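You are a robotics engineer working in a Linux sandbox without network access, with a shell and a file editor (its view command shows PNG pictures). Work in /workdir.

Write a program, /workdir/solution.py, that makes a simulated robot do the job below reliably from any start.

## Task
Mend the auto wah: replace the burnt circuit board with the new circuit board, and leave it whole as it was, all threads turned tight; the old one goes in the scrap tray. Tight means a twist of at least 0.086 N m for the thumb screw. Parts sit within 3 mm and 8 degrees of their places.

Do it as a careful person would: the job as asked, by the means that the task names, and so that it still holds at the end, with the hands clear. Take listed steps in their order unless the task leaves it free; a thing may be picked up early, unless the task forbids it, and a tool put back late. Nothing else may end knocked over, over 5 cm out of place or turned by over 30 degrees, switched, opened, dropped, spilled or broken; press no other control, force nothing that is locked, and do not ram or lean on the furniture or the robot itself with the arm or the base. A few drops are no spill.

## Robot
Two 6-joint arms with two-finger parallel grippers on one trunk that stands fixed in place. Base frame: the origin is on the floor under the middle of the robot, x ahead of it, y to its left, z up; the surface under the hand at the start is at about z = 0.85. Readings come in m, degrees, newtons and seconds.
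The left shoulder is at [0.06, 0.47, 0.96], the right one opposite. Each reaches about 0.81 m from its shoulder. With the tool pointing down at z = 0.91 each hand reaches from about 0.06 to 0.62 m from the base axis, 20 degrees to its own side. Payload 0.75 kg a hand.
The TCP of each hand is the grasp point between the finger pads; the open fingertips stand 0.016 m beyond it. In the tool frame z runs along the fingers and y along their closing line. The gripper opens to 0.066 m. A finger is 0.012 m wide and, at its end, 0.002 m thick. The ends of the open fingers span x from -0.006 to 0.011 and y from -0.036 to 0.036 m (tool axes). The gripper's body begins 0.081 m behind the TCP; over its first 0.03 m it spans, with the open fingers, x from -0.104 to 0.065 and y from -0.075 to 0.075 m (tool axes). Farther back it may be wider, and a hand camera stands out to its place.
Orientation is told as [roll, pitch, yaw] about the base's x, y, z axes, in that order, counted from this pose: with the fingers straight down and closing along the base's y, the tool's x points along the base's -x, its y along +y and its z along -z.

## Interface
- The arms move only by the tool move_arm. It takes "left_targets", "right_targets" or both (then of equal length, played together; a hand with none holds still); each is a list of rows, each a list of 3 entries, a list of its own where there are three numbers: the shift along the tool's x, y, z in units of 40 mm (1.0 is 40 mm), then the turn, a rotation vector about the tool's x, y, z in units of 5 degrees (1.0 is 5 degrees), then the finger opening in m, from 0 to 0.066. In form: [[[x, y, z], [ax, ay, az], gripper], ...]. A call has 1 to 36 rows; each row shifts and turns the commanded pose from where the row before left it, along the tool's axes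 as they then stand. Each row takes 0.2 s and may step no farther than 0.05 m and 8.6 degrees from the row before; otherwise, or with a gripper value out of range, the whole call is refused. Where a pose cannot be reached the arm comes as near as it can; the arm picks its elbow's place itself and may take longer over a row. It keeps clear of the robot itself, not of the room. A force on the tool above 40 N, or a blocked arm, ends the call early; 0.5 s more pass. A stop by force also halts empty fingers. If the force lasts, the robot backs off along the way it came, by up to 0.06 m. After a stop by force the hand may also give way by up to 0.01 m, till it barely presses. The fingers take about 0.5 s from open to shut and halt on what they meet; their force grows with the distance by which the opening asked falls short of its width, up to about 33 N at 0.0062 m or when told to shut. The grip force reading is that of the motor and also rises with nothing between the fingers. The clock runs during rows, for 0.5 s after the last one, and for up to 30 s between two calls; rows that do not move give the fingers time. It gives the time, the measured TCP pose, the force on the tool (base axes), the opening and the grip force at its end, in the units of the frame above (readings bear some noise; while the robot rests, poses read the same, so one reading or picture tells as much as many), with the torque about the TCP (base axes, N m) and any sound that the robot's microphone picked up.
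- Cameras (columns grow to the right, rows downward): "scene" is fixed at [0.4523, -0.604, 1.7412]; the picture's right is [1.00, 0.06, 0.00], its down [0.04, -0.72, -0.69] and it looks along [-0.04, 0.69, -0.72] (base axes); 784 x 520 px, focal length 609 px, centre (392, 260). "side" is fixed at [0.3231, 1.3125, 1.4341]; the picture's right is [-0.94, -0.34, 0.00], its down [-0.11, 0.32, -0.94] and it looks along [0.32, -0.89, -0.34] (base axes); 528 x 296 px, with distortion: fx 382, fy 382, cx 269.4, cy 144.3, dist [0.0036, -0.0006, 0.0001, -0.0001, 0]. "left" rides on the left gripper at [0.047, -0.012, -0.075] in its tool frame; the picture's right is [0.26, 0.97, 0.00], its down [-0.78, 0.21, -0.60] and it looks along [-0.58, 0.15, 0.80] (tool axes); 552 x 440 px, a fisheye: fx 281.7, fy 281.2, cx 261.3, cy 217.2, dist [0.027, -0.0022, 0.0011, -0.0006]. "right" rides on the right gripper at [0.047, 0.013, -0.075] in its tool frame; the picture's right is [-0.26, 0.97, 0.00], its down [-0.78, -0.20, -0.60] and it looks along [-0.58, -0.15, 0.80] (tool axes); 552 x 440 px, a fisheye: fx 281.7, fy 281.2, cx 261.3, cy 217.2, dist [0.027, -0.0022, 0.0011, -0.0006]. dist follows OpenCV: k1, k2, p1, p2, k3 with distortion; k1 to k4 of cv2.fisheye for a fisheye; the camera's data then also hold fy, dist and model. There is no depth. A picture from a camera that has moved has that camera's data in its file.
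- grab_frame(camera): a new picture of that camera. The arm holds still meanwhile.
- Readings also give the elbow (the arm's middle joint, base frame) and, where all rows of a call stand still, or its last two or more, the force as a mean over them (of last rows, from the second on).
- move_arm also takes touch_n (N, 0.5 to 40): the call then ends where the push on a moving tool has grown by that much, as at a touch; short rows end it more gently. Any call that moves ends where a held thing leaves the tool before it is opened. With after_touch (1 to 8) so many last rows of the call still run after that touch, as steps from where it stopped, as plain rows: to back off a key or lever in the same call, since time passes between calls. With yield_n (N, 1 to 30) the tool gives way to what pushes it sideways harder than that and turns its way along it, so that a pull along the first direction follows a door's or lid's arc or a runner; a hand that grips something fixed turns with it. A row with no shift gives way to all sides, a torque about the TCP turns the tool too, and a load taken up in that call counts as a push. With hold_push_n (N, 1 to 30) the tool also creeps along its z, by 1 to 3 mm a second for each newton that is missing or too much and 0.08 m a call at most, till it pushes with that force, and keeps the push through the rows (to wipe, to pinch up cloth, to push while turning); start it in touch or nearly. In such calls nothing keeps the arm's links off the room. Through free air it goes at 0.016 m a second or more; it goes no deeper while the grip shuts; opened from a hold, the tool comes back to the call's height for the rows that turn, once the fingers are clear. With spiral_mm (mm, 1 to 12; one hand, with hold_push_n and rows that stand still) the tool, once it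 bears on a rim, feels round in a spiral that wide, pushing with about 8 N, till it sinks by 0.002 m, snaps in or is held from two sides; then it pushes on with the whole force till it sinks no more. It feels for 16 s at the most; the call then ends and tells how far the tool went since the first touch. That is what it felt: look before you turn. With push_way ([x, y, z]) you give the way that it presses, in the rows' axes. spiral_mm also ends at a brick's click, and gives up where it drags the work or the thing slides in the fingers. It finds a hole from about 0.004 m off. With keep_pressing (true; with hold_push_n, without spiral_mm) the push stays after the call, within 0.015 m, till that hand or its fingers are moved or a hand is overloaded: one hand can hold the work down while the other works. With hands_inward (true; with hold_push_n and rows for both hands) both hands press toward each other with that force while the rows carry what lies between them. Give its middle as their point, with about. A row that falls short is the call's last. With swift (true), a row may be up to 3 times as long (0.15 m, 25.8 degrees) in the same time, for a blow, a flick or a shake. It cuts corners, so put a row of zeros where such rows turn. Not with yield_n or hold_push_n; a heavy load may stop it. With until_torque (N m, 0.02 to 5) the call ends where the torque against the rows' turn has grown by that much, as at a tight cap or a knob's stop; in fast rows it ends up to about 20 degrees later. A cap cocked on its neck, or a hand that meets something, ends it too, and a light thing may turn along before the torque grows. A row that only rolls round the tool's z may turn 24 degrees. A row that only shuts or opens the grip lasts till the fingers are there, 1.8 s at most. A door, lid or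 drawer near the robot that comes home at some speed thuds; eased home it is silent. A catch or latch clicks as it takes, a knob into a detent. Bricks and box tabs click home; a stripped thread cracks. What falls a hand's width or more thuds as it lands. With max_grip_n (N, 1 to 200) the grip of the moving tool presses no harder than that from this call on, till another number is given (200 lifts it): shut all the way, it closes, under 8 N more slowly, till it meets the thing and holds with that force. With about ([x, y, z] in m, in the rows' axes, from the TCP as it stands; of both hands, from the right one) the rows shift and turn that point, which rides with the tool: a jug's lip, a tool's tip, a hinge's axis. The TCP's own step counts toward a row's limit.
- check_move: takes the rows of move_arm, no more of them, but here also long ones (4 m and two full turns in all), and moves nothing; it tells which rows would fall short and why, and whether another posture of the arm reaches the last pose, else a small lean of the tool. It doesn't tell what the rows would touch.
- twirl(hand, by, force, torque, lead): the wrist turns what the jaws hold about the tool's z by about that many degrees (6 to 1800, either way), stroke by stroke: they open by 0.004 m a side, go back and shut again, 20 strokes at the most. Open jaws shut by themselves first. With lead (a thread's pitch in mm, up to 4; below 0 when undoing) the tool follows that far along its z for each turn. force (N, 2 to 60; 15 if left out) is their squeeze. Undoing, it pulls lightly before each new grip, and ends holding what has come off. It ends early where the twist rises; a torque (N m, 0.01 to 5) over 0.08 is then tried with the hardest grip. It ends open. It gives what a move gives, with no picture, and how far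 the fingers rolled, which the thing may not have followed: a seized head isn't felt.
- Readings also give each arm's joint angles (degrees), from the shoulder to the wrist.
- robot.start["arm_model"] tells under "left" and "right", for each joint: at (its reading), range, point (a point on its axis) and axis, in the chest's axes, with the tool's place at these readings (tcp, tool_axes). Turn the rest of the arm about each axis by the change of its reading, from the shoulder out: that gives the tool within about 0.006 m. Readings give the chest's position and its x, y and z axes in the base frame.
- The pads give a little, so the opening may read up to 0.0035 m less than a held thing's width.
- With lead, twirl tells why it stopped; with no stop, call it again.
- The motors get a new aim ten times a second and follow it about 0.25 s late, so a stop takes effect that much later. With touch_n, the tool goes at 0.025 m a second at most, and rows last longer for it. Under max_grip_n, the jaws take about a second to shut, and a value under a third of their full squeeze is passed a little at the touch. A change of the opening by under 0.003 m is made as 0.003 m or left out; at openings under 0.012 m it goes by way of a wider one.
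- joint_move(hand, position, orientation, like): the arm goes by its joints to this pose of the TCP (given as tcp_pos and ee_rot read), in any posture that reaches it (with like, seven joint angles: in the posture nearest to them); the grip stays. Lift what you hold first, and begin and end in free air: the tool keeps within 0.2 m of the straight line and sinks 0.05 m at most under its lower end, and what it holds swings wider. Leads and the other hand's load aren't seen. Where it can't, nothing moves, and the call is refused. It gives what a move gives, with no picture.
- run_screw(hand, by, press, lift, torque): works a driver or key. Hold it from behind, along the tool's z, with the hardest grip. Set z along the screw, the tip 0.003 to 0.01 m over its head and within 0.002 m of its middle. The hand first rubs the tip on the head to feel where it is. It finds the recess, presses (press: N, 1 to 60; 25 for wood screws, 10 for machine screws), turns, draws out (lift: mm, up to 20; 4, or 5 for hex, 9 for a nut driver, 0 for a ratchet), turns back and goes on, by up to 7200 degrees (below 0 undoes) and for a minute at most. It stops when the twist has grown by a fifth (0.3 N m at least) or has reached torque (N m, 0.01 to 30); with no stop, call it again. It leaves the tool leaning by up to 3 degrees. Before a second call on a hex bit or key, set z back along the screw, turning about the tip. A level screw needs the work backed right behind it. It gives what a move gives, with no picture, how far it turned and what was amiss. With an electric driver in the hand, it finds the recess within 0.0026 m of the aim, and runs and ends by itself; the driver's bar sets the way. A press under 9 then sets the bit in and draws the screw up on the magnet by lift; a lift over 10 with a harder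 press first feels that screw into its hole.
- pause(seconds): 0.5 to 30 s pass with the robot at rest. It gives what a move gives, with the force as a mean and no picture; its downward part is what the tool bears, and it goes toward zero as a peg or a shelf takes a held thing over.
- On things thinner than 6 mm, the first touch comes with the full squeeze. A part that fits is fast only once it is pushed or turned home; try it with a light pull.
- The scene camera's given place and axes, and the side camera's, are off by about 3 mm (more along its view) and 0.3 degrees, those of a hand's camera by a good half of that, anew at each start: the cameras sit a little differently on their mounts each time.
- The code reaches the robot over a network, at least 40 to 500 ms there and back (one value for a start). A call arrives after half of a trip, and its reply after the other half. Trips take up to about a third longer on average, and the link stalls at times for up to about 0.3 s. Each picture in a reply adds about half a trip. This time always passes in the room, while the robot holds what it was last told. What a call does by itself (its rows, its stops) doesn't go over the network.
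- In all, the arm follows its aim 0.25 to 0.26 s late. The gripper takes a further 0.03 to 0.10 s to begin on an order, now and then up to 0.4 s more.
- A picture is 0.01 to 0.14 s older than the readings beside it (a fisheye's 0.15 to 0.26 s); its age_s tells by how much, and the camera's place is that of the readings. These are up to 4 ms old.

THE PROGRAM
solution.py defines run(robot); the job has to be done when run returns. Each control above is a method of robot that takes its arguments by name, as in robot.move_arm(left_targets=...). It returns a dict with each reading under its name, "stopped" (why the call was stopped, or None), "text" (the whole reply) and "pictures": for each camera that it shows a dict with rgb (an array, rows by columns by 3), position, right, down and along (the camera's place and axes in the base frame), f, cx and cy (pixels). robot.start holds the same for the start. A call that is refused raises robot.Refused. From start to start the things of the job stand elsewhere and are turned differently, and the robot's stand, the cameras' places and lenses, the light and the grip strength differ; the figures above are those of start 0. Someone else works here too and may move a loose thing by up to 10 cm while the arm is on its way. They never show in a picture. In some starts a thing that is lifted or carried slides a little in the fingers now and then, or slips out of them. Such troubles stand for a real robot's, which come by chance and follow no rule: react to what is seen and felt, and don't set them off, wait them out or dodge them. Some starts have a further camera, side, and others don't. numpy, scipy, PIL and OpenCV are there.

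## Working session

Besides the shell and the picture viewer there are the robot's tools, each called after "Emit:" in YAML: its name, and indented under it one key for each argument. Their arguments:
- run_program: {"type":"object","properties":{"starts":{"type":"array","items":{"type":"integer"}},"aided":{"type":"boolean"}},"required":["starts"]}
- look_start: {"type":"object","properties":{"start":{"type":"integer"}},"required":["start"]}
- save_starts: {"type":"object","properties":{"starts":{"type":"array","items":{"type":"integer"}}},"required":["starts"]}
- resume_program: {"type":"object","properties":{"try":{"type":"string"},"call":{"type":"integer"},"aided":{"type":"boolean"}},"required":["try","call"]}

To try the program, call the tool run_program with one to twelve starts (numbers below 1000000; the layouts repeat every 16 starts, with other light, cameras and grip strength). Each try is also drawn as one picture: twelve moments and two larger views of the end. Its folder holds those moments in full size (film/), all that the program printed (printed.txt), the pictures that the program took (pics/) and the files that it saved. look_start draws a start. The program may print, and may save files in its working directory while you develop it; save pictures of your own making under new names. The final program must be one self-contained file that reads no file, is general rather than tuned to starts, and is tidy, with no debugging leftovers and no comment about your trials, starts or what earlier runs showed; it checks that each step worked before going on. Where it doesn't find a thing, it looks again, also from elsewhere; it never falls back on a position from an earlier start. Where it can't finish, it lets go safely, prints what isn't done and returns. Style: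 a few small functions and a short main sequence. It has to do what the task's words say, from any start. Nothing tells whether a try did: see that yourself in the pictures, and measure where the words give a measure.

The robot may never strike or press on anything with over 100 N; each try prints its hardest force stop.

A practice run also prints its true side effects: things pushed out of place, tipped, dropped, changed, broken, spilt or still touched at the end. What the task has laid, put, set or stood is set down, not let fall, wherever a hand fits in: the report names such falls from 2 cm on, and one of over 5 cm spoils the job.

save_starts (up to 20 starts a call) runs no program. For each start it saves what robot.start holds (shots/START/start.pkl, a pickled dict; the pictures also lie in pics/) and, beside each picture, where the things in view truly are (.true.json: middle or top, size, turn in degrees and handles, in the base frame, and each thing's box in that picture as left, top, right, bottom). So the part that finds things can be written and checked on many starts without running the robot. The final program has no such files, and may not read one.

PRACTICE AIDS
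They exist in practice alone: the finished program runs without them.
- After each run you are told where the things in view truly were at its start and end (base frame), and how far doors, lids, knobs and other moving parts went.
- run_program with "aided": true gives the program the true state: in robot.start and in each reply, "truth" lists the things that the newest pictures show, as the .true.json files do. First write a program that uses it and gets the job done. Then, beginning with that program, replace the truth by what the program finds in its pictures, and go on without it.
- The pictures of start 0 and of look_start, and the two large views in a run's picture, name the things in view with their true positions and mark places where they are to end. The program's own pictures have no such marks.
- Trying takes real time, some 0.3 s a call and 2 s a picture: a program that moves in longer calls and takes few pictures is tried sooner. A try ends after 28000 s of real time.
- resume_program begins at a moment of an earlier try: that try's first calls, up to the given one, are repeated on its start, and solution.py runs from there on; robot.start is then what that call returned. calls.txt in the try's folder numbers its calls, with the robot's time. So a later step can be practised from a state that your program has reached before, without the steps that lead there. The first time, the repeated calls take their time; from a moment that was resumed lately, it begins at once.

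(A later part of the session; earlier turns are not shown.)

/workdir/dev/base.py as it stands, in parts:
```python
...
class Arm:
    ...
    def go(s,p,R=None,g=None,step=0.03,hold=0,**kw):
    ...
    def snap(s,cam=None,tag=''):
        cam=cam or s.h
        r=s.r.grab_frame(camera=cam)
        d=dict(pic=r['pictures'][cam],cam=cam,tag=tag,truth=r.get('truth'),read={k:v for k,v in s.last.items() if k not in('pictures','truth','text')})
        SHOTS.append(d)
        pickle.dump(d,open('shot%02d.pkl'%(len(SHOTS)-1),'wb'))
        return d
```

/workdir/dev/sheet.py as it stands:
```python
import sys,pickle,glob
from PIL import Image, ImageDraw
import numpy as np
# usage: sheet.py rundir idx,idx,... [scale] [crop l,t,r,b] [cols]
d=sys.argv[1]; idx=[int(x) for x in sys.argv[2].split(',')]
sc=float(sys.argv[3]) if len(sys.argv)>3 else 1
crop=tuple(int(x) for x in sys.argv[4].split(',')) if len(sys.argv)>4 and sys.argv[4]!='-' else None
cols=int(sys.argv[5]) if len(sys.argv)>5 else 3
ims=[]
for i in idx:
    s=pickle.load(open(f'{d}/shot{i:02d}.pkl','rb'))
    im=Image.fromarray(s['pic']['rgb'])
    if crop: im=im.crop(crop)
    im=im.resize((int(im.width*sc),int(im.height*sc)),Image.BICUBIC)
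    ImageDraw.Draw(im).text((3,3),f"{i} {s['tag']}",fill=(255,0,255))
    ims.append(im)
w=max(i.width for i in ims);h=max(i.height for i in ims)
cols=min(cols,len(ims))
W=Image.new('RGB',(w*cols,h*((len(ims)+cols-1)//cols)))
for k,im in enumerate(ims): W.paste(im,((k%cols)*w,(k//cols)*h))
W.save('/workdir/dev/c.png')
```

View /workdir/dev/c.png

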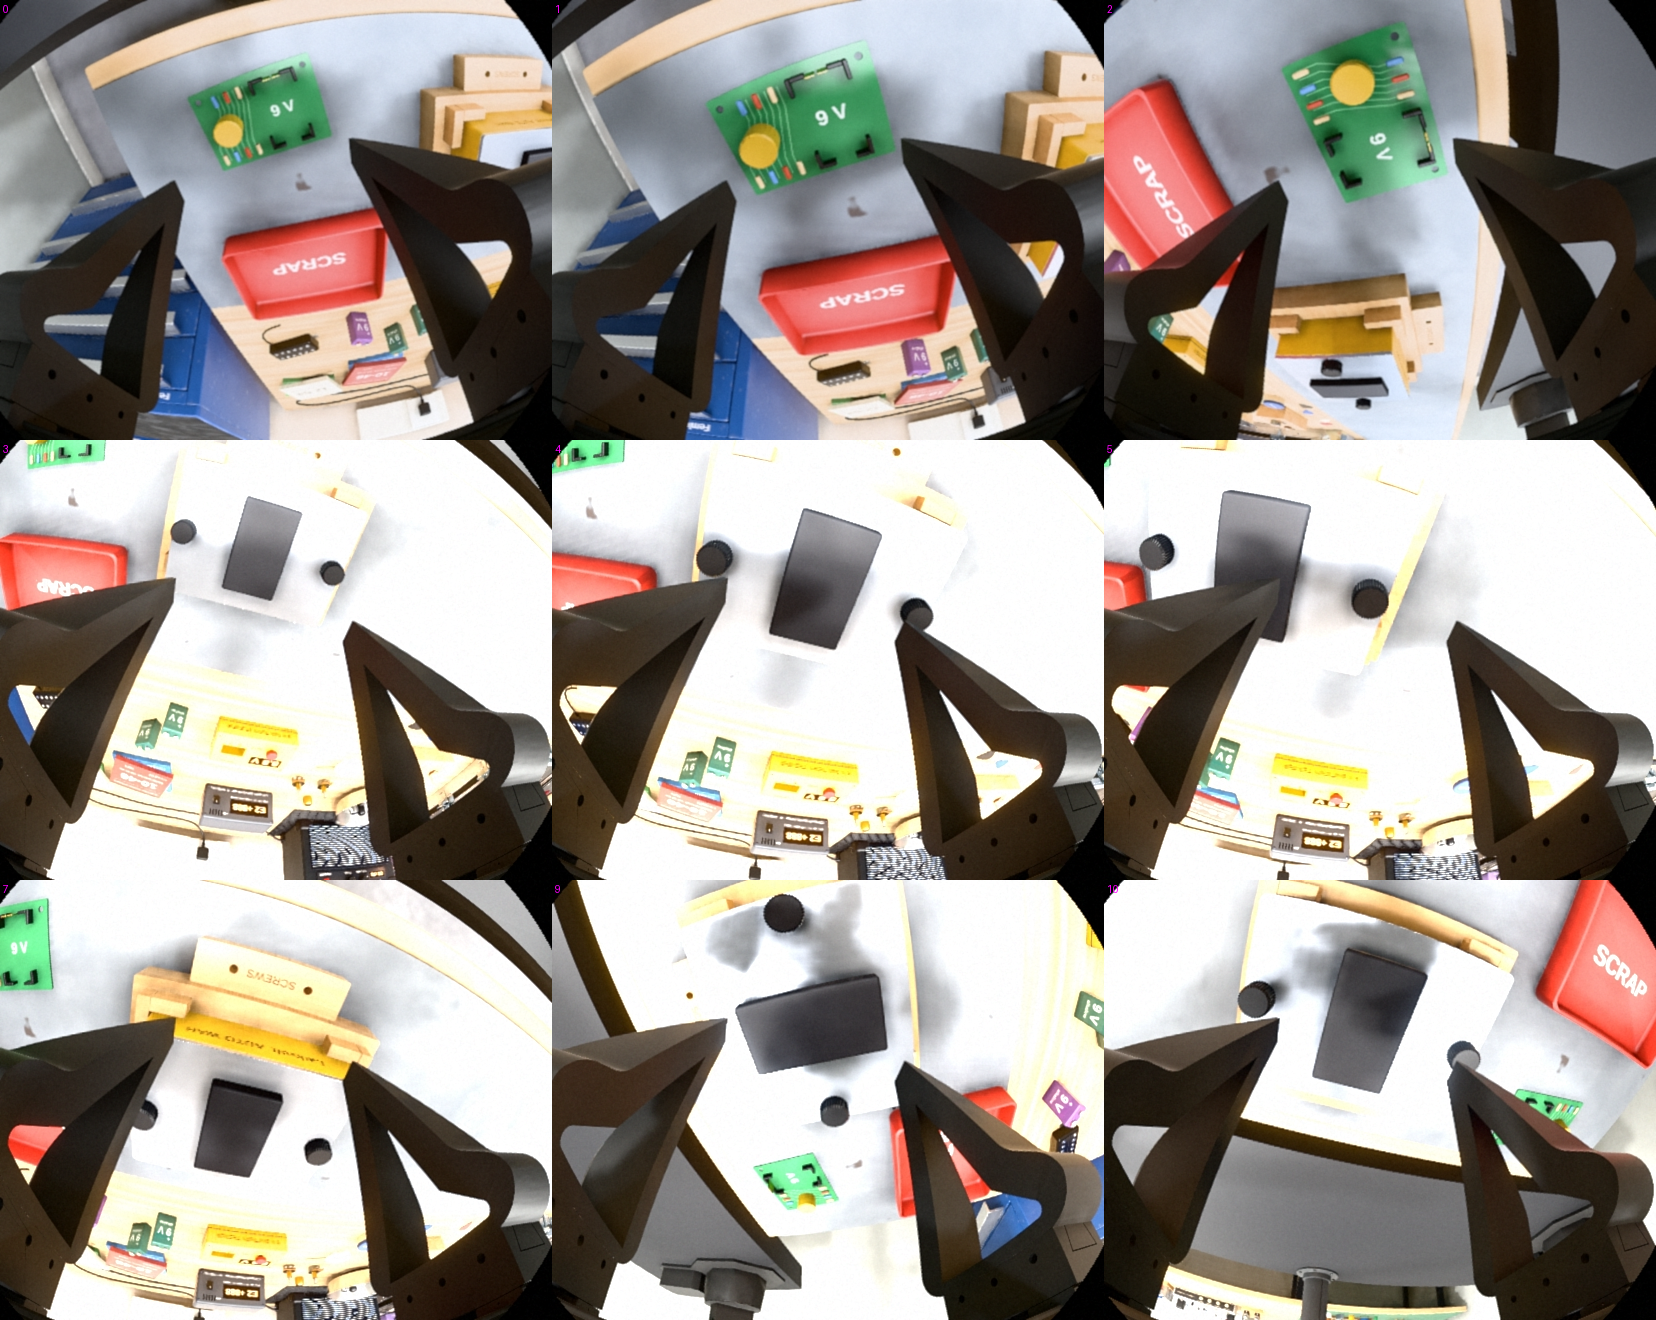

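```bash
cd /workdir; python3 - <<'E'
import pickle
from PIL import Image
W=Image.new('RGB',(276*6,220*6))
k=0
for s in range(16):
    st=pickle.load(open(f'shots/{s}/start.pkl','rb'))
    for c in ['left','right']:
        p=st['pictures'][c]
        W.paste(Image.fromarray(p['rgb']).resize((276,220),Image.LANCZOS),((k%6)*276,(k//6)*220));k+=1
    print(s,[(p['f'],p['fy'],p['cx'],p['cy'],list(p['dist']),p['rgb'].shape) for p in [st['pictures']['left']]], st['pictures']['right']['f'])
W.save('dev/c.png')
E
```

```text
0 [(281.7, 281.2, 261.3, 217.2, [np.float64(0.027), np.float64(-0.0022), np.float64(0.0011), np.float64(-0.0006)], (440, 552, 3))] 281.7
1 [(281.7, 281.2, 261.3, 217.2, [np.float64(0.027), np.float64(-0.0022), np.float64(0.0011), np.float64(-0.0006)], (440, 552, 3))] 281.7
2 [(281.7, 281.2, 261.3, 217.2, [np.float64(0.027), np.float64(-0.0022), np.float64(0.0011), np.float64(-0.0006)], (440, 552, 3))] 281.7
3 [(281.7, 281.2, 261.3, 217.2, [np.float64(0.027), np.float64(-0.0022), np.float64(0.0011), np.float64(-0.0006)], (440, 552, 3))] 281.7
4 [(281.7, 281.2, 261.3, 217.2, [np.float64(0.027), np.float64(-0.0022), np.float64(0.0011), np.float64(-0.0006)], (440, 552, 3))] 281.7
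5 [(281.7, 281.2, 261.3, 217.2, [np.float64(0.027), np.float64(-0.0022), np.float64(0.0011), np.float64(-0.0006)], (440, 552, 3))] 281.7
6 [(281.7, 281.2, 261.3, 217.2, [np.float64(0.027), np.float64(-0.0022), np.float64(0.0011), np.float64(-0.0006)], (440, 552, 3))] 281.7
7 [(281.7, 281.2, 261.3, 217.2, [np.float64(0.027), np.float64(-0.0022), np.float64(0.0011), np.float64(-0.0006)], (440, 552, 3))] 281.7
8 [(281.7, 281.2, 261.3, 217.2, [np.float64(0.027), np.float64(-0.0022), np.float64(0.0011), np.float64(-0.0006)], (440, 552, 3))] 281.7
9 [(281.7, 281.2, 261.3, 217.2, [np.float64(0.027), np.float64(-0.0022), np.float64(0.0011), np.float64(-0.0006)], (440, 552, 3))] 281.7
10 [(281.7, 281.2, 261.3, 217.2, [np.float64(0.027), np.float64(-0.0022), np.float64(0.0011), np.float64(-0.0006)], (440, 552, 3))] 281.7
11 [(281.7, 281.2, 261.3, 217.2, [np.float64(0.027), np.float64(-0.0022), np.float64(0.0011), np.float64(-0.0006)], (440, 552, 3))] 281.7
12 [(281.7, 281.2, 261.3, 217.2, [np.float64(0.027), np.float64(-0.0022), np.float64(0.0011), np.float64(-0.0006)], (440, 552, 3))] 281.7
13 [(281.7, 281.2, 261.3, 217.2, [np.float64(0.027), np.float64(-0.0022), np.float64(0.0011), np.float64(-0.0006)], (440, 552, 3))] 281.7
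14 [(281.7, 281.2, 261.3, 217.2, [np.float64(0.027), np.float64(-0.0022), np.float64(0.0011), np.float64(-0.0006)], (440, 552, 3))] 281.7
15 [(281.7, 281.2, 261.3, 217.2, [np.float64(0.027), np.float64(-0.0022), np.float64(0.0011), np.float64(-0.0006)], (440, 552, 3))] 281.7
```

View /workdir/dev/c.png

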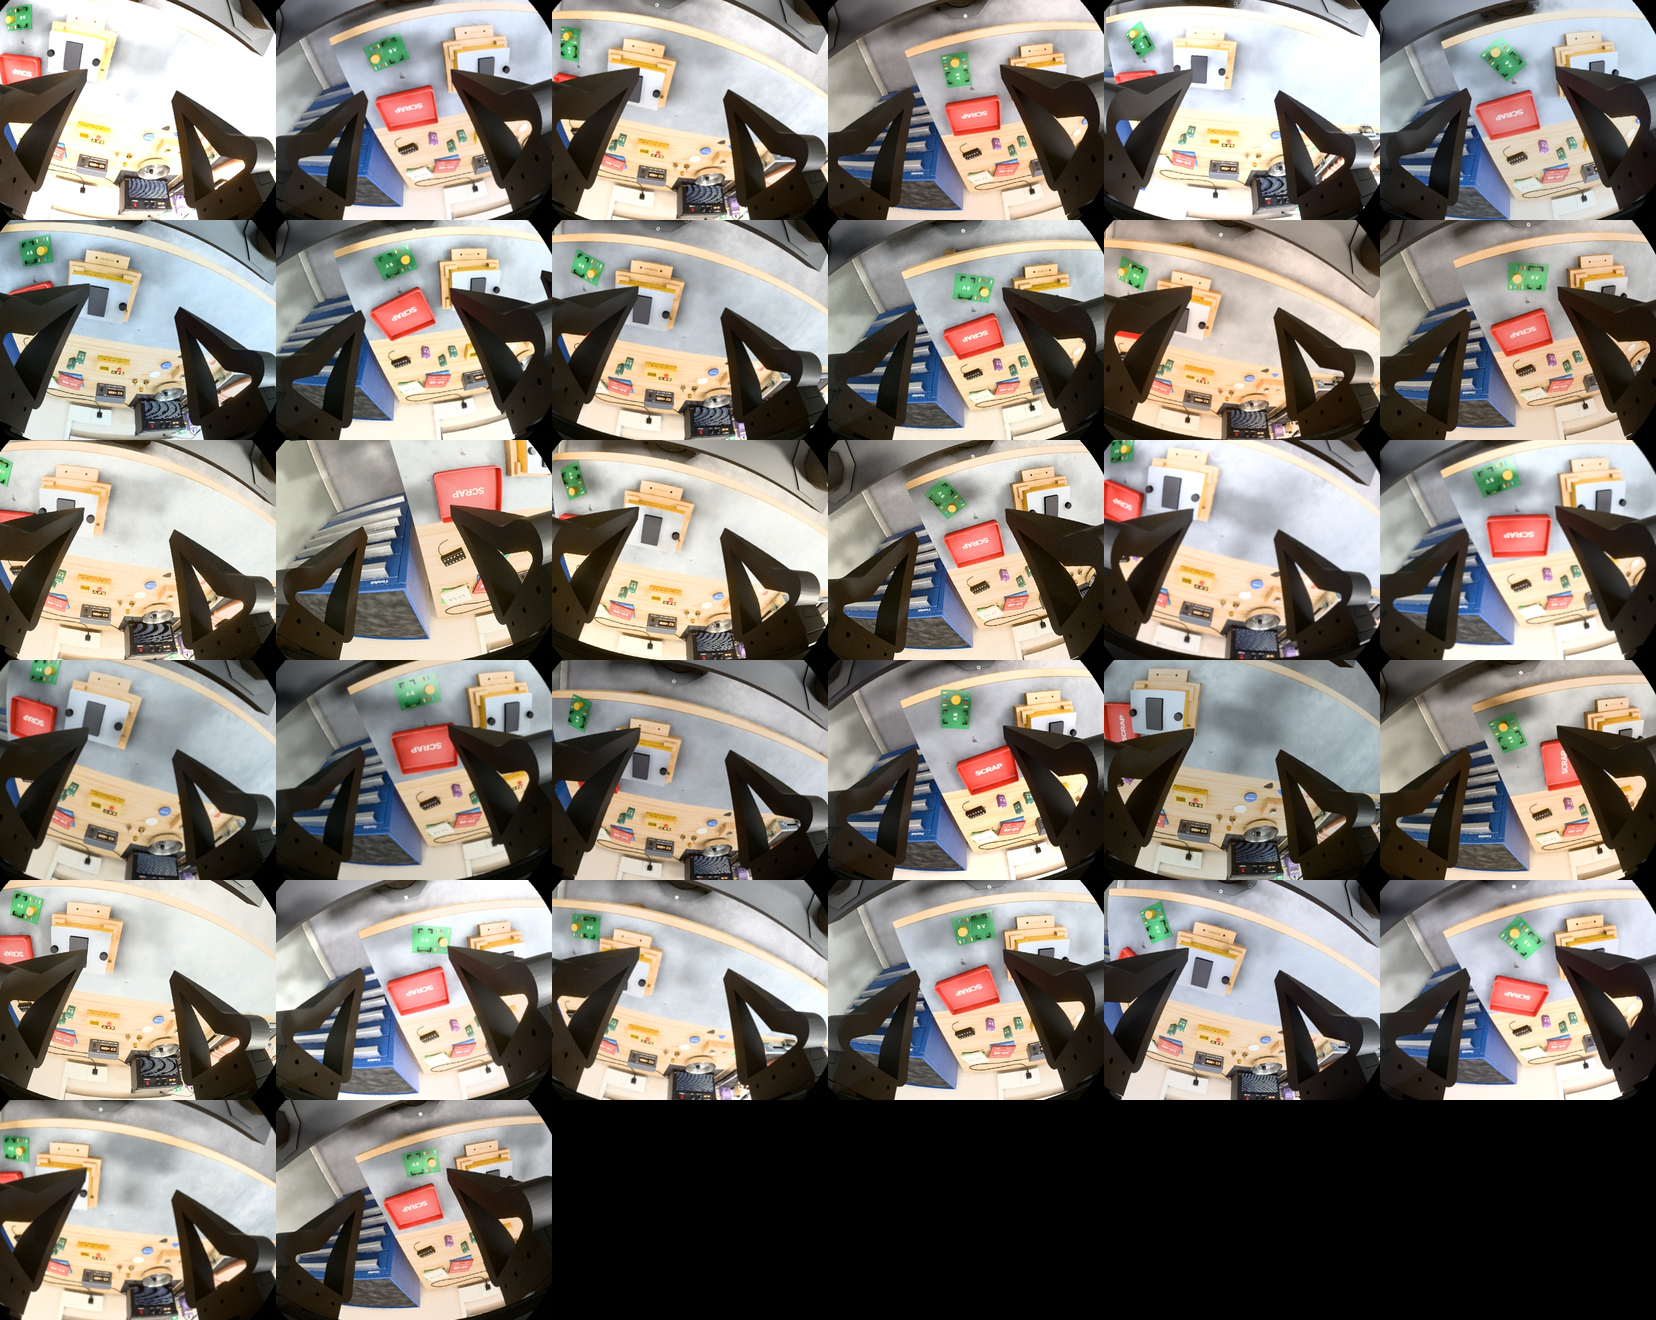

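```bash
cd /workdir; cat > dev/geo.py <<'E'
import numpy as np, pickle, cv2
from scipy.spatial.transform import Rotation as Rot
from scipy.optimize import least_squares
np.set_printoptions(precision=4,suppress=True,linewidth=200)
R0=np.diag([-1.,1,-1])
def rot_of(rpy): return Rot.from_euler('xyz',rpy,degrees=True).as_matrix()@R0
def load(d,i): return pickle.load(open(f'/workdir/runs/{d}/shot{i:02d}.pkl','rb'))
def campose(pic):
    M=np.array([pic['right'],pic['down'],pic['along']]).T
    U,_,V=np.linalg.svd(M)
    return U@V,np.array(pic['position'],float)
def pix(pic,X):
    X=np.atleast_2d(X)
    if pic.get('model')=='fisheye':
        r=np.hypot(X[:,0],X[:,1])+1e-12;th=np.arctan2(r,X[:,2]);k=pic['dist']
        td=th*(1+k[0]*th**2+k[1]*th**4+k[2]*th**6+k[3]*th**8)
        return np.c_[pic['cx']+pic['f']*td*X[:,0]/r,pic['cy']+pic['fy']*td*X[:,1]/r]
    return np.c_[pic['cx']+pic['f']*X[:,0]/X[:,2],pic['cy']+pic['f']*X[:,1]/X[:,2]]
def proj(pic,P,pose=None):
    R,t=pose if pose is not None else campose(pic)
    return pix(pic,(np.atleast_2d(P)-t)@R)
def rays(pic,uv):
    uv=np.atleast_2d(uv).astype(float)
    x=(uv[:,0]-pic['cx'])/pic['f'];y=(uv[:,1]-pic['cy'])/pic.get('fy',pic['f'])
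    if pic.get('model')!='fisheye':
        d=np.c_[x,y,np.ones(len(x))];return d/np.linalg.norm(d,axis=1)[:,None]
    td=np.hypot(x,y)+1e-12;th=td.copy();k=pic['dist']
    for _ in range(8): th=td/(1+k[0]*th**2+k[1]*th**4+k[2]*th**6+k[3]*th**8)
    return np.c_[np.sin(th)*x/td,np.sin(th)*y/td,np.cos(th)]
def onplane(pic,uv,z,pose=None):
    R,t=pose if pose is not None else campose(pic)
    d=rays(pic,uv)@R.T
    return t+d*((z-t[2])/d[:,2])[:,None]
def corners(t):
    c=np.array(t['centre']);s=np.array(t['size'])/2
    R=Rot.from_euler('z',t['yaw'],degrees=True).as_matrix()
    return np.array([c+R@(s*[a,b,d]) for a in(-1,1) for b in(-1,1) for d in(-1,1)])
E
python3 - <<'E'
import sys;sys.path.insert(0,'dev')
from geo import *
for i in [0,1,3,4,7,10]:
    s=load('003_start0',i);pic=s['pic']
    print(i,s['cam'],type(s['truth']))
    T=s['truth'] if isinstance(s['truth'],list) else s['truth']
    for t in T:
        if 'centre' in t and 'size' in t and t['name'] in('thumb screw','new circuit board','battery tester','back plate'):
            uv=proj(pic,corners(t));print('   ',t['name'],t.get('box'),t.get('boxes'),np.r_[uv.min(0),uv.max(0)].round(0))
print(T[0])
E
```

```text
0 right <class 'list'>
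    new circuit board None None [185.  53. 342. 185.]
    back plate None None [464. 115. 594. 248.]
    thumb screw None None [553. 154. 585. 186.]
    thumb screw None None [470. 171. 507. 210.]
    battery tester None None [450. 277. 526. 337.]
1 right <class 'list'>
    new circuit board None None [147.  38. 358. 213.]
    back plate None None [496. 127. 642. 284.]
    thumb screw None None [592. 170. 627. 208.]
    thumb screw None None [509. 194. 556. 243.]
    battery tester None None [460. 293. 542. 357.]
3 left <class 'list'>
    new circuit board None None [ 14. -47. 104.  41.]
    back plate None None [160.  20. 367. 192.]
    thumb screw None None [311. 110. 347. 146.]
    thumb screw None None [165.  76. 200. 110.]
    battery tester None None [215. 276. 305. 332.]
4 left <class 'list'>
    new circuit board None None [-28. -63.  73.  50.]
    back plate None None [137.  15. 418. 244.]
    thumb screw None None [335. 139. 385. 191.]
    thumb screw None None [138.  93. 186. 142.]
    battery tester None None [214. 311. 314. 366.]
7 left <class 'list'>
    new circuit board None None [-48.  27.  54. 128.]
    back plate None None [125. 146. 370. 317.]
    thumb screw None None [299. 237. 339. 285.]
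    thumb screw None None [126. 204. 166. 255.]
    battery tester None None [207. 344. 295. 389.]
10 left <class 'list'>
    new circuit board None None [390. 200. 494. 272.]
    back plate None None [133.  12. 420. 247.]
    thumb screw None None [134.  92. 184. 143.]
    thumb screw None None [335. 140. 386. 194.]
    battery tester None None [ 163. -278.  370. -192.]
{'name': 'new circuit board', 'centre': [0.299, -0.129, 0.859], 'size': [0.09, 0.066, 0.018], 'yaw': 97.0, 'tilt': 0, 'foot_top_z': [0.85, 0.868]}
```

```bash
cd /workdir; cat > dev/e2.py <<'E'
def run(robot):
    L=Arm(robot,'left');Rr=Arm(robot,'right')
    L.go([0.30,0.3,1.05],rot_of([0,0,0]),hold=2)
    B=np.array([0.289,-0.105,0])
    for d,o in [([0,0,.95],[0,0,0]),([0.01,0,.89],[0,0,0]),([0.0,0,.89],[0,0,90]),([0,0,.89],[0,0,180]),([0,0,.89],[0,0,90]),([0,0,.89],[0,0,-80]),([-0.02,0,.89],[0,-30,0]),([0,0,.90],[0,25,0])]:
        Rr.go(B+d,rot_of(o),hold=2);Rr.snap()
    Rr.go([0.30,-0.3,1.05],rot_of([0,0,0]),hold=2)
    for p,o in [([0.36,0.07,1.02],[0,0,0]),([0.36,0.07,0.96],[0,0,0]),([0.36,0.121,0.95],[0,0,0]),([0.36,0.019,0.95],[0,0,0]),([0.30,0.07,0.96],[0,0,0]),([0.27,0.07,0.92],[0,0,0]),([0.36,0.18,0.96],[0,0,-90]),([0.36,0.10,0.96],[0,0,-90]),([0.42,0.07,0.96],[0,0,-180]),([0.36,0.07,0.96],[0,0,-60]),([0.36,0.02,0.97],[0,0,90]),([0.33,0.07,0.96],[0,-25,0])]:
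        L.go(p,rot_of(o),hold=2);L.snap()
    L.go([0.36,0.3,0.9],rot_of([0,0,0]),hold=2);L.snap()
    for g in (0.045,0.03,0.016,0.0):
        L.go(L.p,g=g,hold=3);L.snap()
    L.go([0.28,0.2,1.05],rot_of([0,0,0]),g=0.03,hold=2)
    L.go([0.28,0.02,0.98],rot_of([0,0,0]),g=0.03,hold=2)
    Rr.go([0.28,-0.12,0.98],rot_of([35,0,0])@np.diag([1,1,1])@Rot.from_euler('z',-90,degrees=True).as_matrix(),hold=2);Rr.snap()
    L.go([0.28,0.02,0.98],rot_of([0,0,-90]),g=0.03,hold=2);Rr.snap()
    L.go([0.28,0.02,0.98],rot_of([0,0,90]),g=0.03,hold=2);Rr.snap()
E
cat dev/base.py dev/e2.py > solution.py
```

```text
(no output)
```

Emit:
run_program:
  starts: [3]
  aided: true

```text
start 3: the program ran to its end; ended at 95 s after 60 calls; force stops 0; side effects: none; picture: runs/004_start3/film.png
truly, at the start (base frame, m): new circuit board middle [0.289, -0.105, 0.859], turned -79.0 degrees; back plate middle [0.36, 0.07, 0.912], turned -90.0 degrees; thumb screw middle [0.36, 0.121, 0.91], turned -90.0 degrees; thumb screw middle [0.36, 0.019, 0.91], turned -90.0 degrees; wah scrap top [0.434, -0.112, 0.854], turned -72.0 degrees; wah pedal case middle [0.36, 0.07, 0.883], turned -90.0 degrees; scrap tray middle [0.434, -0.112, 0.864], turned -72.0 degrees; nine-volt battery middle [0.585, -0.065, 0.874], turned -117.0 degrees; test button middle [0.614, 0.162, 0.887], slid to -0.0 (shut 0.0, open 0.004); nine-volt battery middle [0.6, 0.03, 0.874], turned -98.0 degrees; battery tester middle [0.63, 0.14, 0.865], turned -90.0 degrees; tip tinner tin lid middle [0.59, 0.33, 0.865], turned -90.0 degrees; nine-volt battery middle [0.645, -0.005, 0.874], turned -56.0 degrees
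truly, at the end (base frame, m): new circuit board middle [0.289, -0.105, 0.859], turned -79.0 degrees; back plate middle [0.356, 0.07, 0.921], turned -92.0 degrees; thumb screw middle [0.357, 0.121, 0.92], turned -92.0 degrees; thumb screw middle [0.354, 0.019, 0.917], turned -92.0 degrees; wah scrap top [0.434, -0.112, 0.854], turned -72.0 degrees; wah pedal case middle [0.351, 0.071, 0.892], turned -92.0 degrees; scrap tray middle [0.434, -0.112, 0.864], turned -72.0 degrees; nine-volt battery middle [0.585, -0.065, 0.874], turned -117.0 degrees; nine-volt battery middle [0.6, 0.03, 0.874], turned -98.0 degrees; spare pickup middle [0.619, -0.168, 0.859], turned -70.0 degrees; nine-volt battery middle [0.645, -0.005, 0.874], turned -56.0 degrees; test button middle [0.614, 0.162, 0.887], slid to -0.0 (shut 0.0, open 0.004)
truly, parts that move: test button slides from 0 (shut) to 4 (open) mm: -0 at the start, -0 to -0 on the way, -0 at the end
hand): the arm was blocked (hand on something outside); the commanded pose is now the measured one
go cmd [0.36 0.1  0.96] got [0.3051, 0.0582, 0.9742] [-2.5, -2.5, -90.8] F [-3.4, 7.0, -1.2] T [0.16, 0.22, 0.02] gap 0.066 0.1 None 49.3
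   >> stops so far: 1
go cmd [0.42 0.07 0.96] got [0.3628, 0.0256, 0.9734] [2.8, -2.4, 179.1] F [-10.8, 14.0, -4.1] T [-0.22, -0.1, 0.04] gap 0.066 0.0 None 52.9
   >> stops so far: 1
go cmd [0.36 0.07 0.96] got [0.3065, 0.0261, 0.9648] [-3.5, 0.1, -61.2] F [10.0, -15.0, 1.6] T [0.09, 0.11, -0.06] gap 0.066 0.1 None 57.5
   >> stops so far: 1
go cmd [0.36 0.02 0.97] got [0.3047, -0.0217, 0.9876] [2.3, 2.7, 88.8] F [-8.7, 16.7, -5.5] T [-0.21, -0.11, -0.01] gap 0.066 0.2 None 62.5
   >> stops so far: 1
go cmd [0.33 0.07 0.96] got [0.2747, 0.0267, 0.9664] [-1.8, -22.2, -0.1] F [4.3, -13.9, 0.0] T [0.19, 0.16, 0.12] gap 0.066 0.1 None 66.1
   >> stops so far: 1
go cmd [0.36 0.3  0.9 ] got [0.3047, 0.2523, 0.9029] [-2.9, 2.6, -1.0] F [7.5, -5.8, -2.5] T [-0.02, -0.18, 0.01] gap 0.066 0.0 None 69.0
   >> stops so far: 1
go cmd [0.36 0.3  0.9 ] got [0.3043, 0.253, 0.9025] [-2.7, 2.7, -1.0] F [4.3, -3.1, -3.3] T [-0.21, -0.13, 0.06] gap 0.0451 0.2 None 70.8
   >> stops so far: 1
go cmd [0.36 0.3  0.9 ] got [0.304, 0.2529, 0.9026] [-2.8, 2.7, -1.1] F [5.5, -5.4, -2.4] T [0.03, -0.07, -0.01] gap 0.03 0.0 None 72.7
   >> stops so far: 1
go cmd [0.36 0.3  0.9 ] got [0.304, 0.2532, 0.9027] [-2.8, 2.7, -1.2] F [4.0, -2.2, -2.5] T [-0.18, -0.11, 0.08] gap 0.0161 0.0 None 74.5
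   >> stops so far: 1
go cmd [0.36 0.3  0.9 ] got [0.3041, 0.2534, 0.9028] [-2.7, 2.7, -1.2] F [3.5, -3.2, -2.1] T [-0.15, -0.13, 0.03] gap 0.0 26.1 None 76.4
   >> stops so far: 1
go cmd [0.28 0.2  1.05] got [0.2296, 0.1634, 1.0591] [-3.2, 2.3, -1.3] F [-3.2, 6.2, -5.2] T [-0.31, -0.07, -0.03] gap 0.03 0.1 None 79.0
   >> stops so far: 1
go cmd [0.28 0.02 0.98] got [0.2237, -0.0213, 1.0001] [-2.7, 2.4, -1.1] F [-5.4, 15.1, -5.1] T [-0.27, 0.01, 0.01] gap 0.03 0.0 None 81.5
   >> stops so far: 1
go cmd [ 0.28 -0.12  0.98] got [0.2791, -0.1232, 0.9764] [0.4, -34.6, 89.5] F [-4.0, -5.4, 0.2] T [-0.23, 0.13, 0.16] gap 0.066 0.0 None 84.9
   >> stops so far: 1
go cmd [0.28 0.02 0.98] got [0.2744, 0.0001, 0.9992] [-1.7, -1.6, -78.1] F [4.9, 17.8, -4.4] T [-0.87, 1.1, 1.1] gap 0.03 0.0 None 88.5
   >> stops so far: 1
go cmd [0.28 0.02 0.98] got [0.224, -0.0212, 0.9992] [2.3, 2.4, 88.8] F [-0.2, 3.8, -0.3] T [0.07, 0.13, -0.03] gap 0.03 0.0 None 94.4
   >> stops so far: 1
```

```bash
cd /workdir; python3 dev/sheet.py runs/004_start3 1,2,6,9,12,13 1.5 90,0,460,300
```

```text
(no output)
```

View /workdir/dev/c.png

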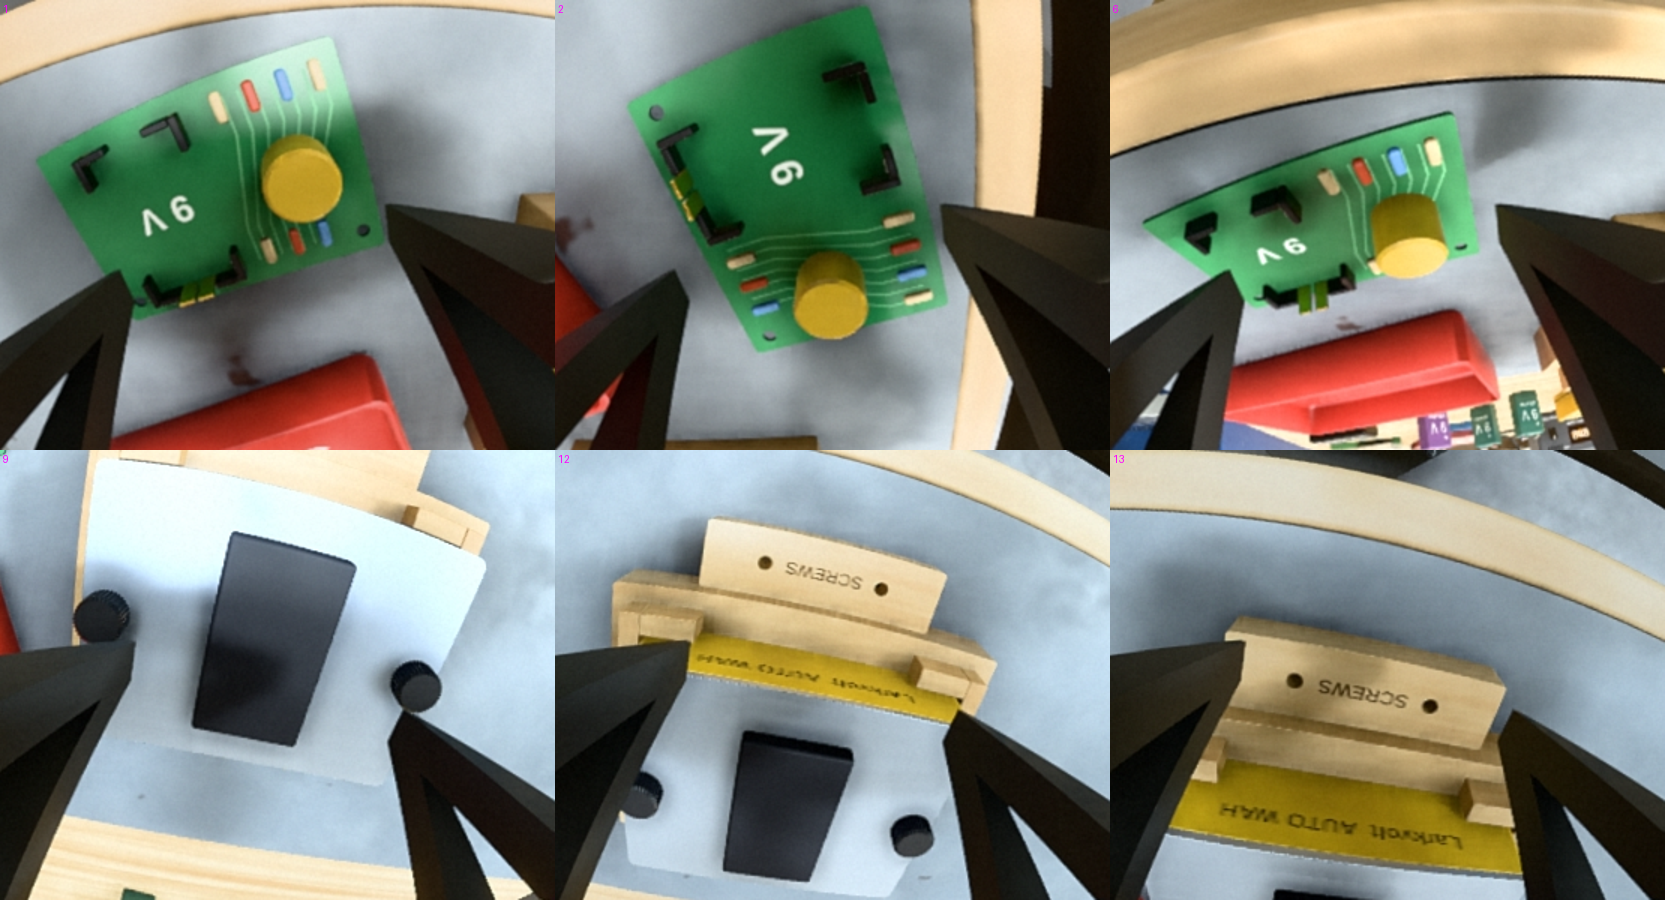

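```bash
cd /workdir; python3 dev/sheet.py runs/004_start3 20,23,24,25,26,27 1.0; grep -n "blocked" -B2 runs/004_start3/printed.txt | head
```

```text
15-go cmd [0.3  0.07 0.96] got [0.3008, 0.0705, 0.9523] [0.8, 0.8, -0.2] F [7.5, -11.9, 0.7] T [0.18, 0.18, -0.02] gap 0.066 0.0 None 42.3
16-go cmd [0.27 0.07 0.92] got [0.2705, 0.0701, 0.9133] [0.8, 0.6, -0.1] F [6.7, -11.7, -1.4] T [0.19, 0.22, 0.0] gap 0.066 0.1 None 43.9
17:go cmd [0.36 0.18 0.96] got [0.3045, 0.1379, 0.9676] [-2.7, -2.2, -91.0] F [-4.3, 2.3, -2.3] T [-0.15, -0.27, -0.01] gap 0.066 0.3 stopped in row 14 (left hand): the arm was blocked (hand on something outside); the commanded pose is now the measured one 47.5
18:   >> stops so far: 1 | stopped in row 14 (left hand): the arm was blocked (hand on something outside); the commanded pose is now the measured one
```

View /workdir/dev/c.png

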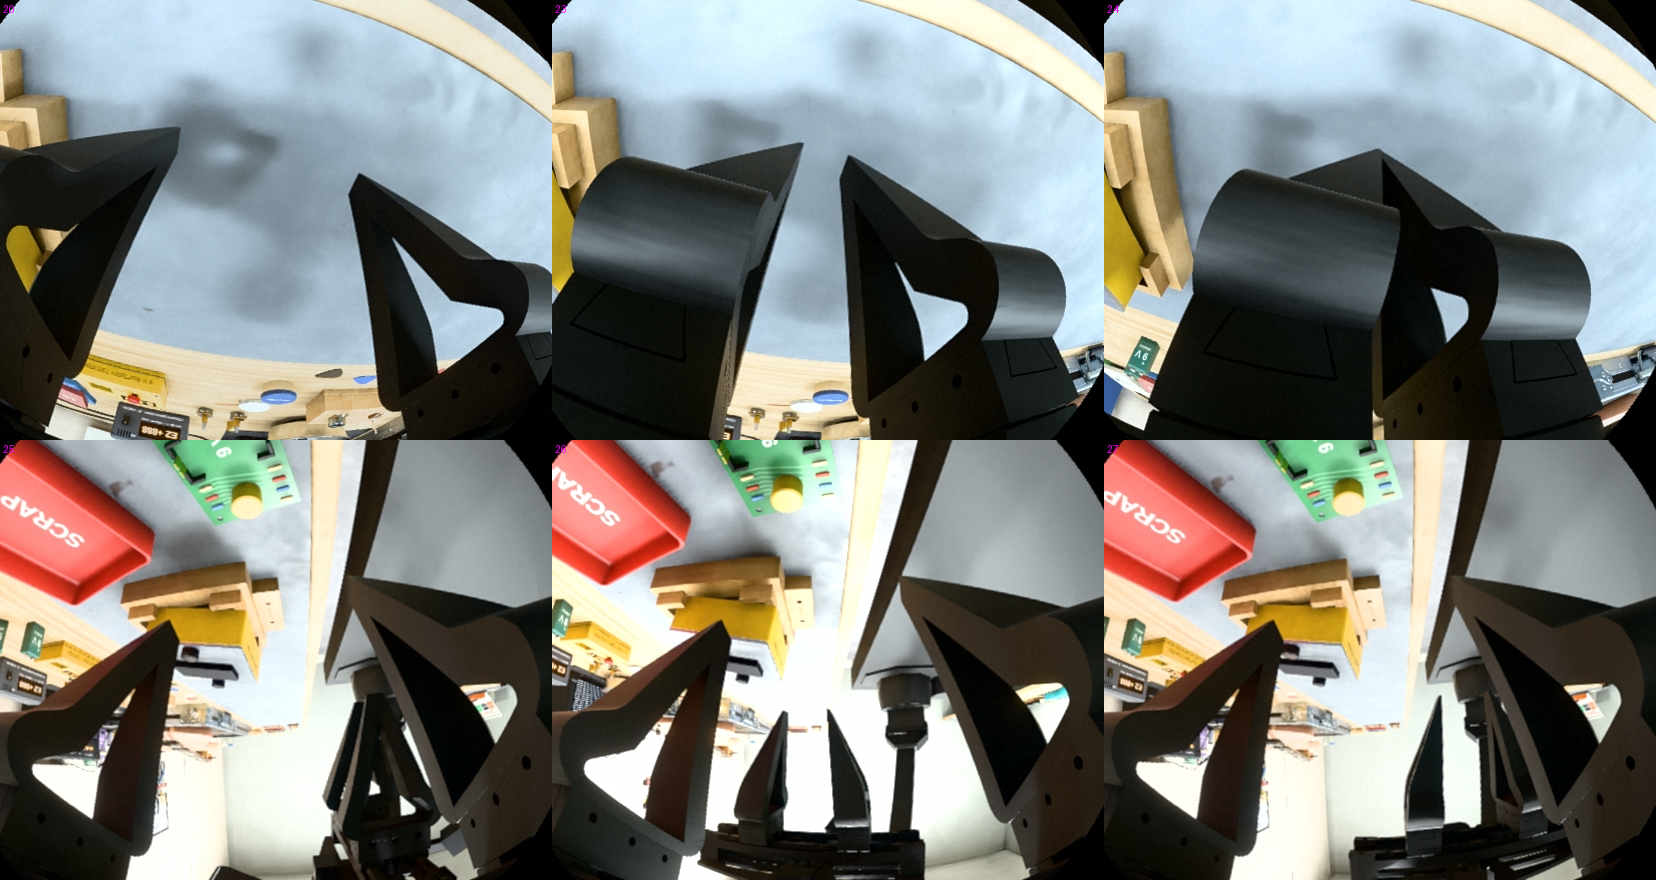

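```bash
cd /workdir; cat >> dev/geo.py <<'E'
def ortho(s,z,cx,cy,half=0.09,res=0.00025,pose=None,yaw=0):
    """top view at height z: image up = +x, image left = +y"""
    n=int(2*half/res)
    a=(np.arange(n)-n/2+.5)*res
    V,U=np.meshgrid(a,a,indexing='ij')
    c,sn=np.cos(np.radians(yaw)),np.sin(np.radians(yaw))
    P=np.c_[cx+c*(-V.ravel())-sn*(-U.ravel()),cy+sn*(-V.ravel())+c*(-U.ravel()),np.full(n*n,z)]
    uv=proj(s['pic'],P,pose).astype(np.float32).reshape(n,n,2)
    im=cv2.remap(s['pic']['rgb'],uv[...,0],uv[...,1],cv2.INTER_CUBIC).copy()
    ov=im.copy()
    for k in range(-int(half/0.01),int(half/0.01)+1):
        q=int(round(n/2+k*0.01/res));col=(255,0,255) if k%5==0 else (0,200,255)
        cv2.line(ov,(q,0),(q,n),col,1);cv2.line(ov,(0,q),(n,q),col,1)
    return cv2.addWeighted(im,0.7,ov,0.3,0)
def save(ims,cols=2,name='/workdir/dev/c.png'):
    h=max(i.shape[0] for i in ims);w=max(i.shape[1] for i in ims)
    W=np.zeros((h*((len(ims)+cols-1)//cols),w*min(cols,len(ims)),3),np.uint8)
    for k,i in enumerate(ims): W[(k//cols)*h:(k//cols)*h+i.shape[0],(k%cols)*w:(k%cols)*w+i.shape[1]]=i
    cv2.imwrite(name,W[...,::-1])
E
python3 - <<'E'
import sys;sys.path.insert(0,'dev')
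from geo import *
save([ortho(load('004_start3',9),0.919,0.36,0.07,0.08,0.0002),ortho(load('004_start3',12),0.868,0.30,0.07,0.08,0.0002)])
E
```

```text
(no output)
```

View /workdir/dev/c.png

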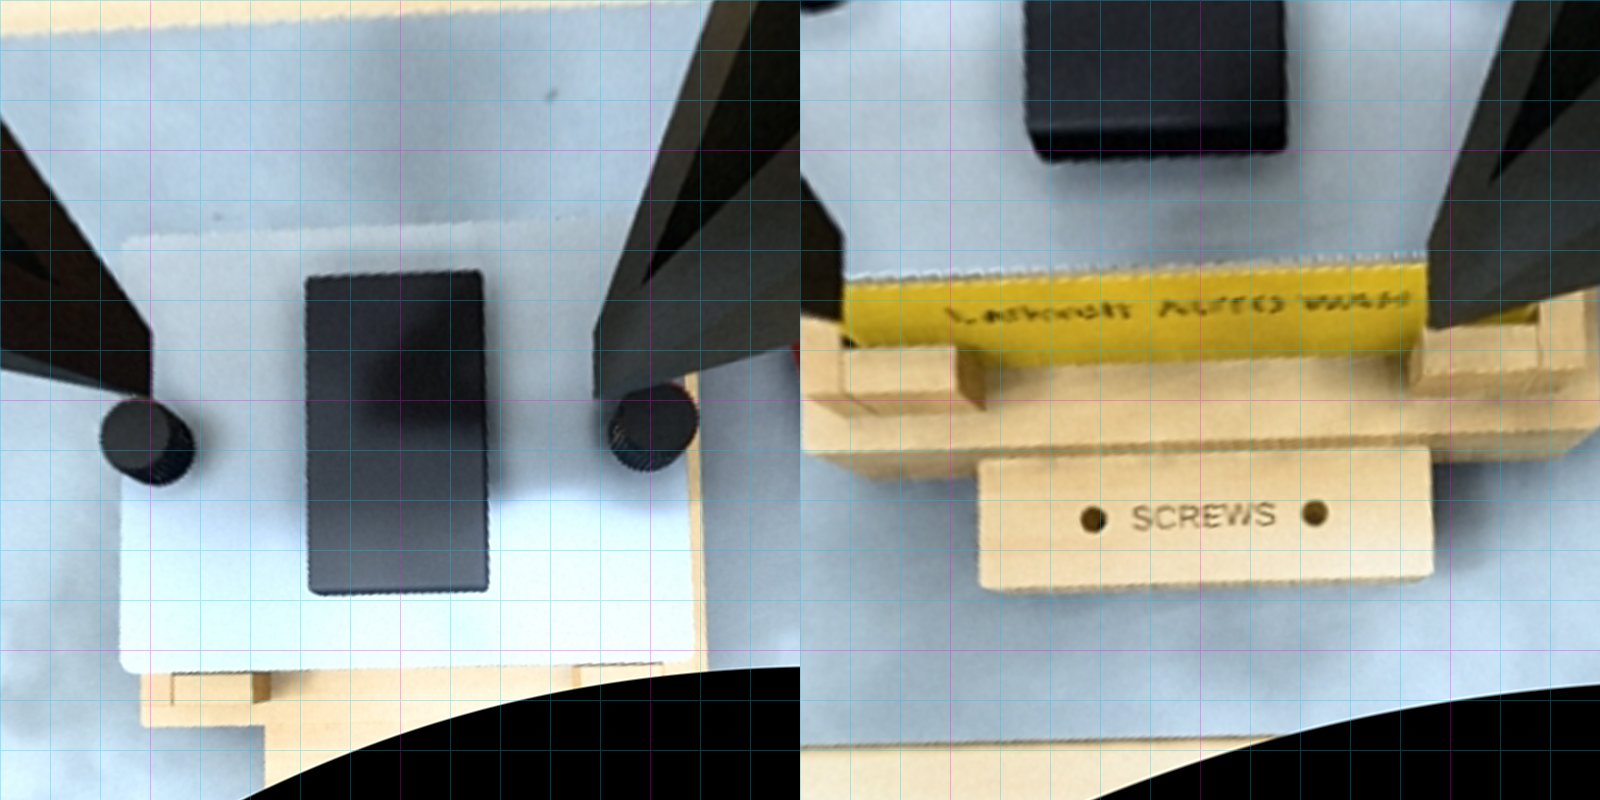

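```bash
cd /workdir; cat >> dev/geo.py <<'E'
def toolpose(s):
    h=s['cam'];r=s['read']
    return rot_of(r[h+'_ee_rot']),np.array(r[h+'_tcp_pos'])
def mount(s):
    Rt,tt=toolpose(s);Rc,tc=campose(s['pic'])
    return Rt.T@Rc,Rt.T@(tc-tt)
E
python3 - <<'E'
import sys;sys.path.insert(0,'dev')
from geo import *
for i in (1,5,9,12,20,23):
    s=load('004_start3',i);R,t=mount(s);print(s['cam'],R.T.ravel(),t)
ims=[]
for i in (20,22,23,7):
    s=load('004_start3',i);m=mount(s);g=s['read'][s['cam']+'_finger_gap']
    im=cv2.resize(s['pic']['rgb'],None,fx=4,fy=4,interpolation=cv2.INTER_CUBIC)
    im=(255*(im/255.)**0.6).astype(np.uint8)
    for sy in(-1,1):
        for x in(-0.006,0,0.006):
            for z in (0.016,0.0):
                uv=proj(s['pic'],[x,sy*g/2,z],m)[0]
                cv2.circle(im,(int(uv[0]*4+2),int(uv[1]*4+2)),3,(255,0,0) if z else (0,255,0),-1)
    ims.append(im[400:900,640:1520])
save(ims)
E
```

```text
right [-0.2544  0.9671  0.0005 -0.7758 -0.2038 -0.5972 -0.5775 -0.1523  0.8021] [ 0.0465  0.0121 -0.0753]
right [-0.2552  0.9669 -0.0022 -0.777  -0.2064 -0.5946 -0.5754 -0.15    0.804 ] [ 0.047   0.0132 -0.0756]
left [ 0.2569  0.9664  0.0006 -0.775   0.2064 -0.5973 -0.5773  0.153   0.802 ] [ 0.0478 -0.0133 -0.0754]
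left [ 0.2579  0.9662  0.0014 -0.7746  0.2076 -0.5975 -0.5775  0.153   0.8019] [ 0.0478 -0.0134 -0.0757]
left [ 0.2578  0.9662  0.0001 -0.7751  0.2069 -0.597  -0.5769  0.1538  0.8022] [ 0.0477 -0.0132 -0.075 ]
left [ 0.2578  0.9662  0.0004 -0.7748  0.207  -0.5973 -0.5772  0.1537  0.802 ] [ 0.0478 -0.0133 -0.0753]
```

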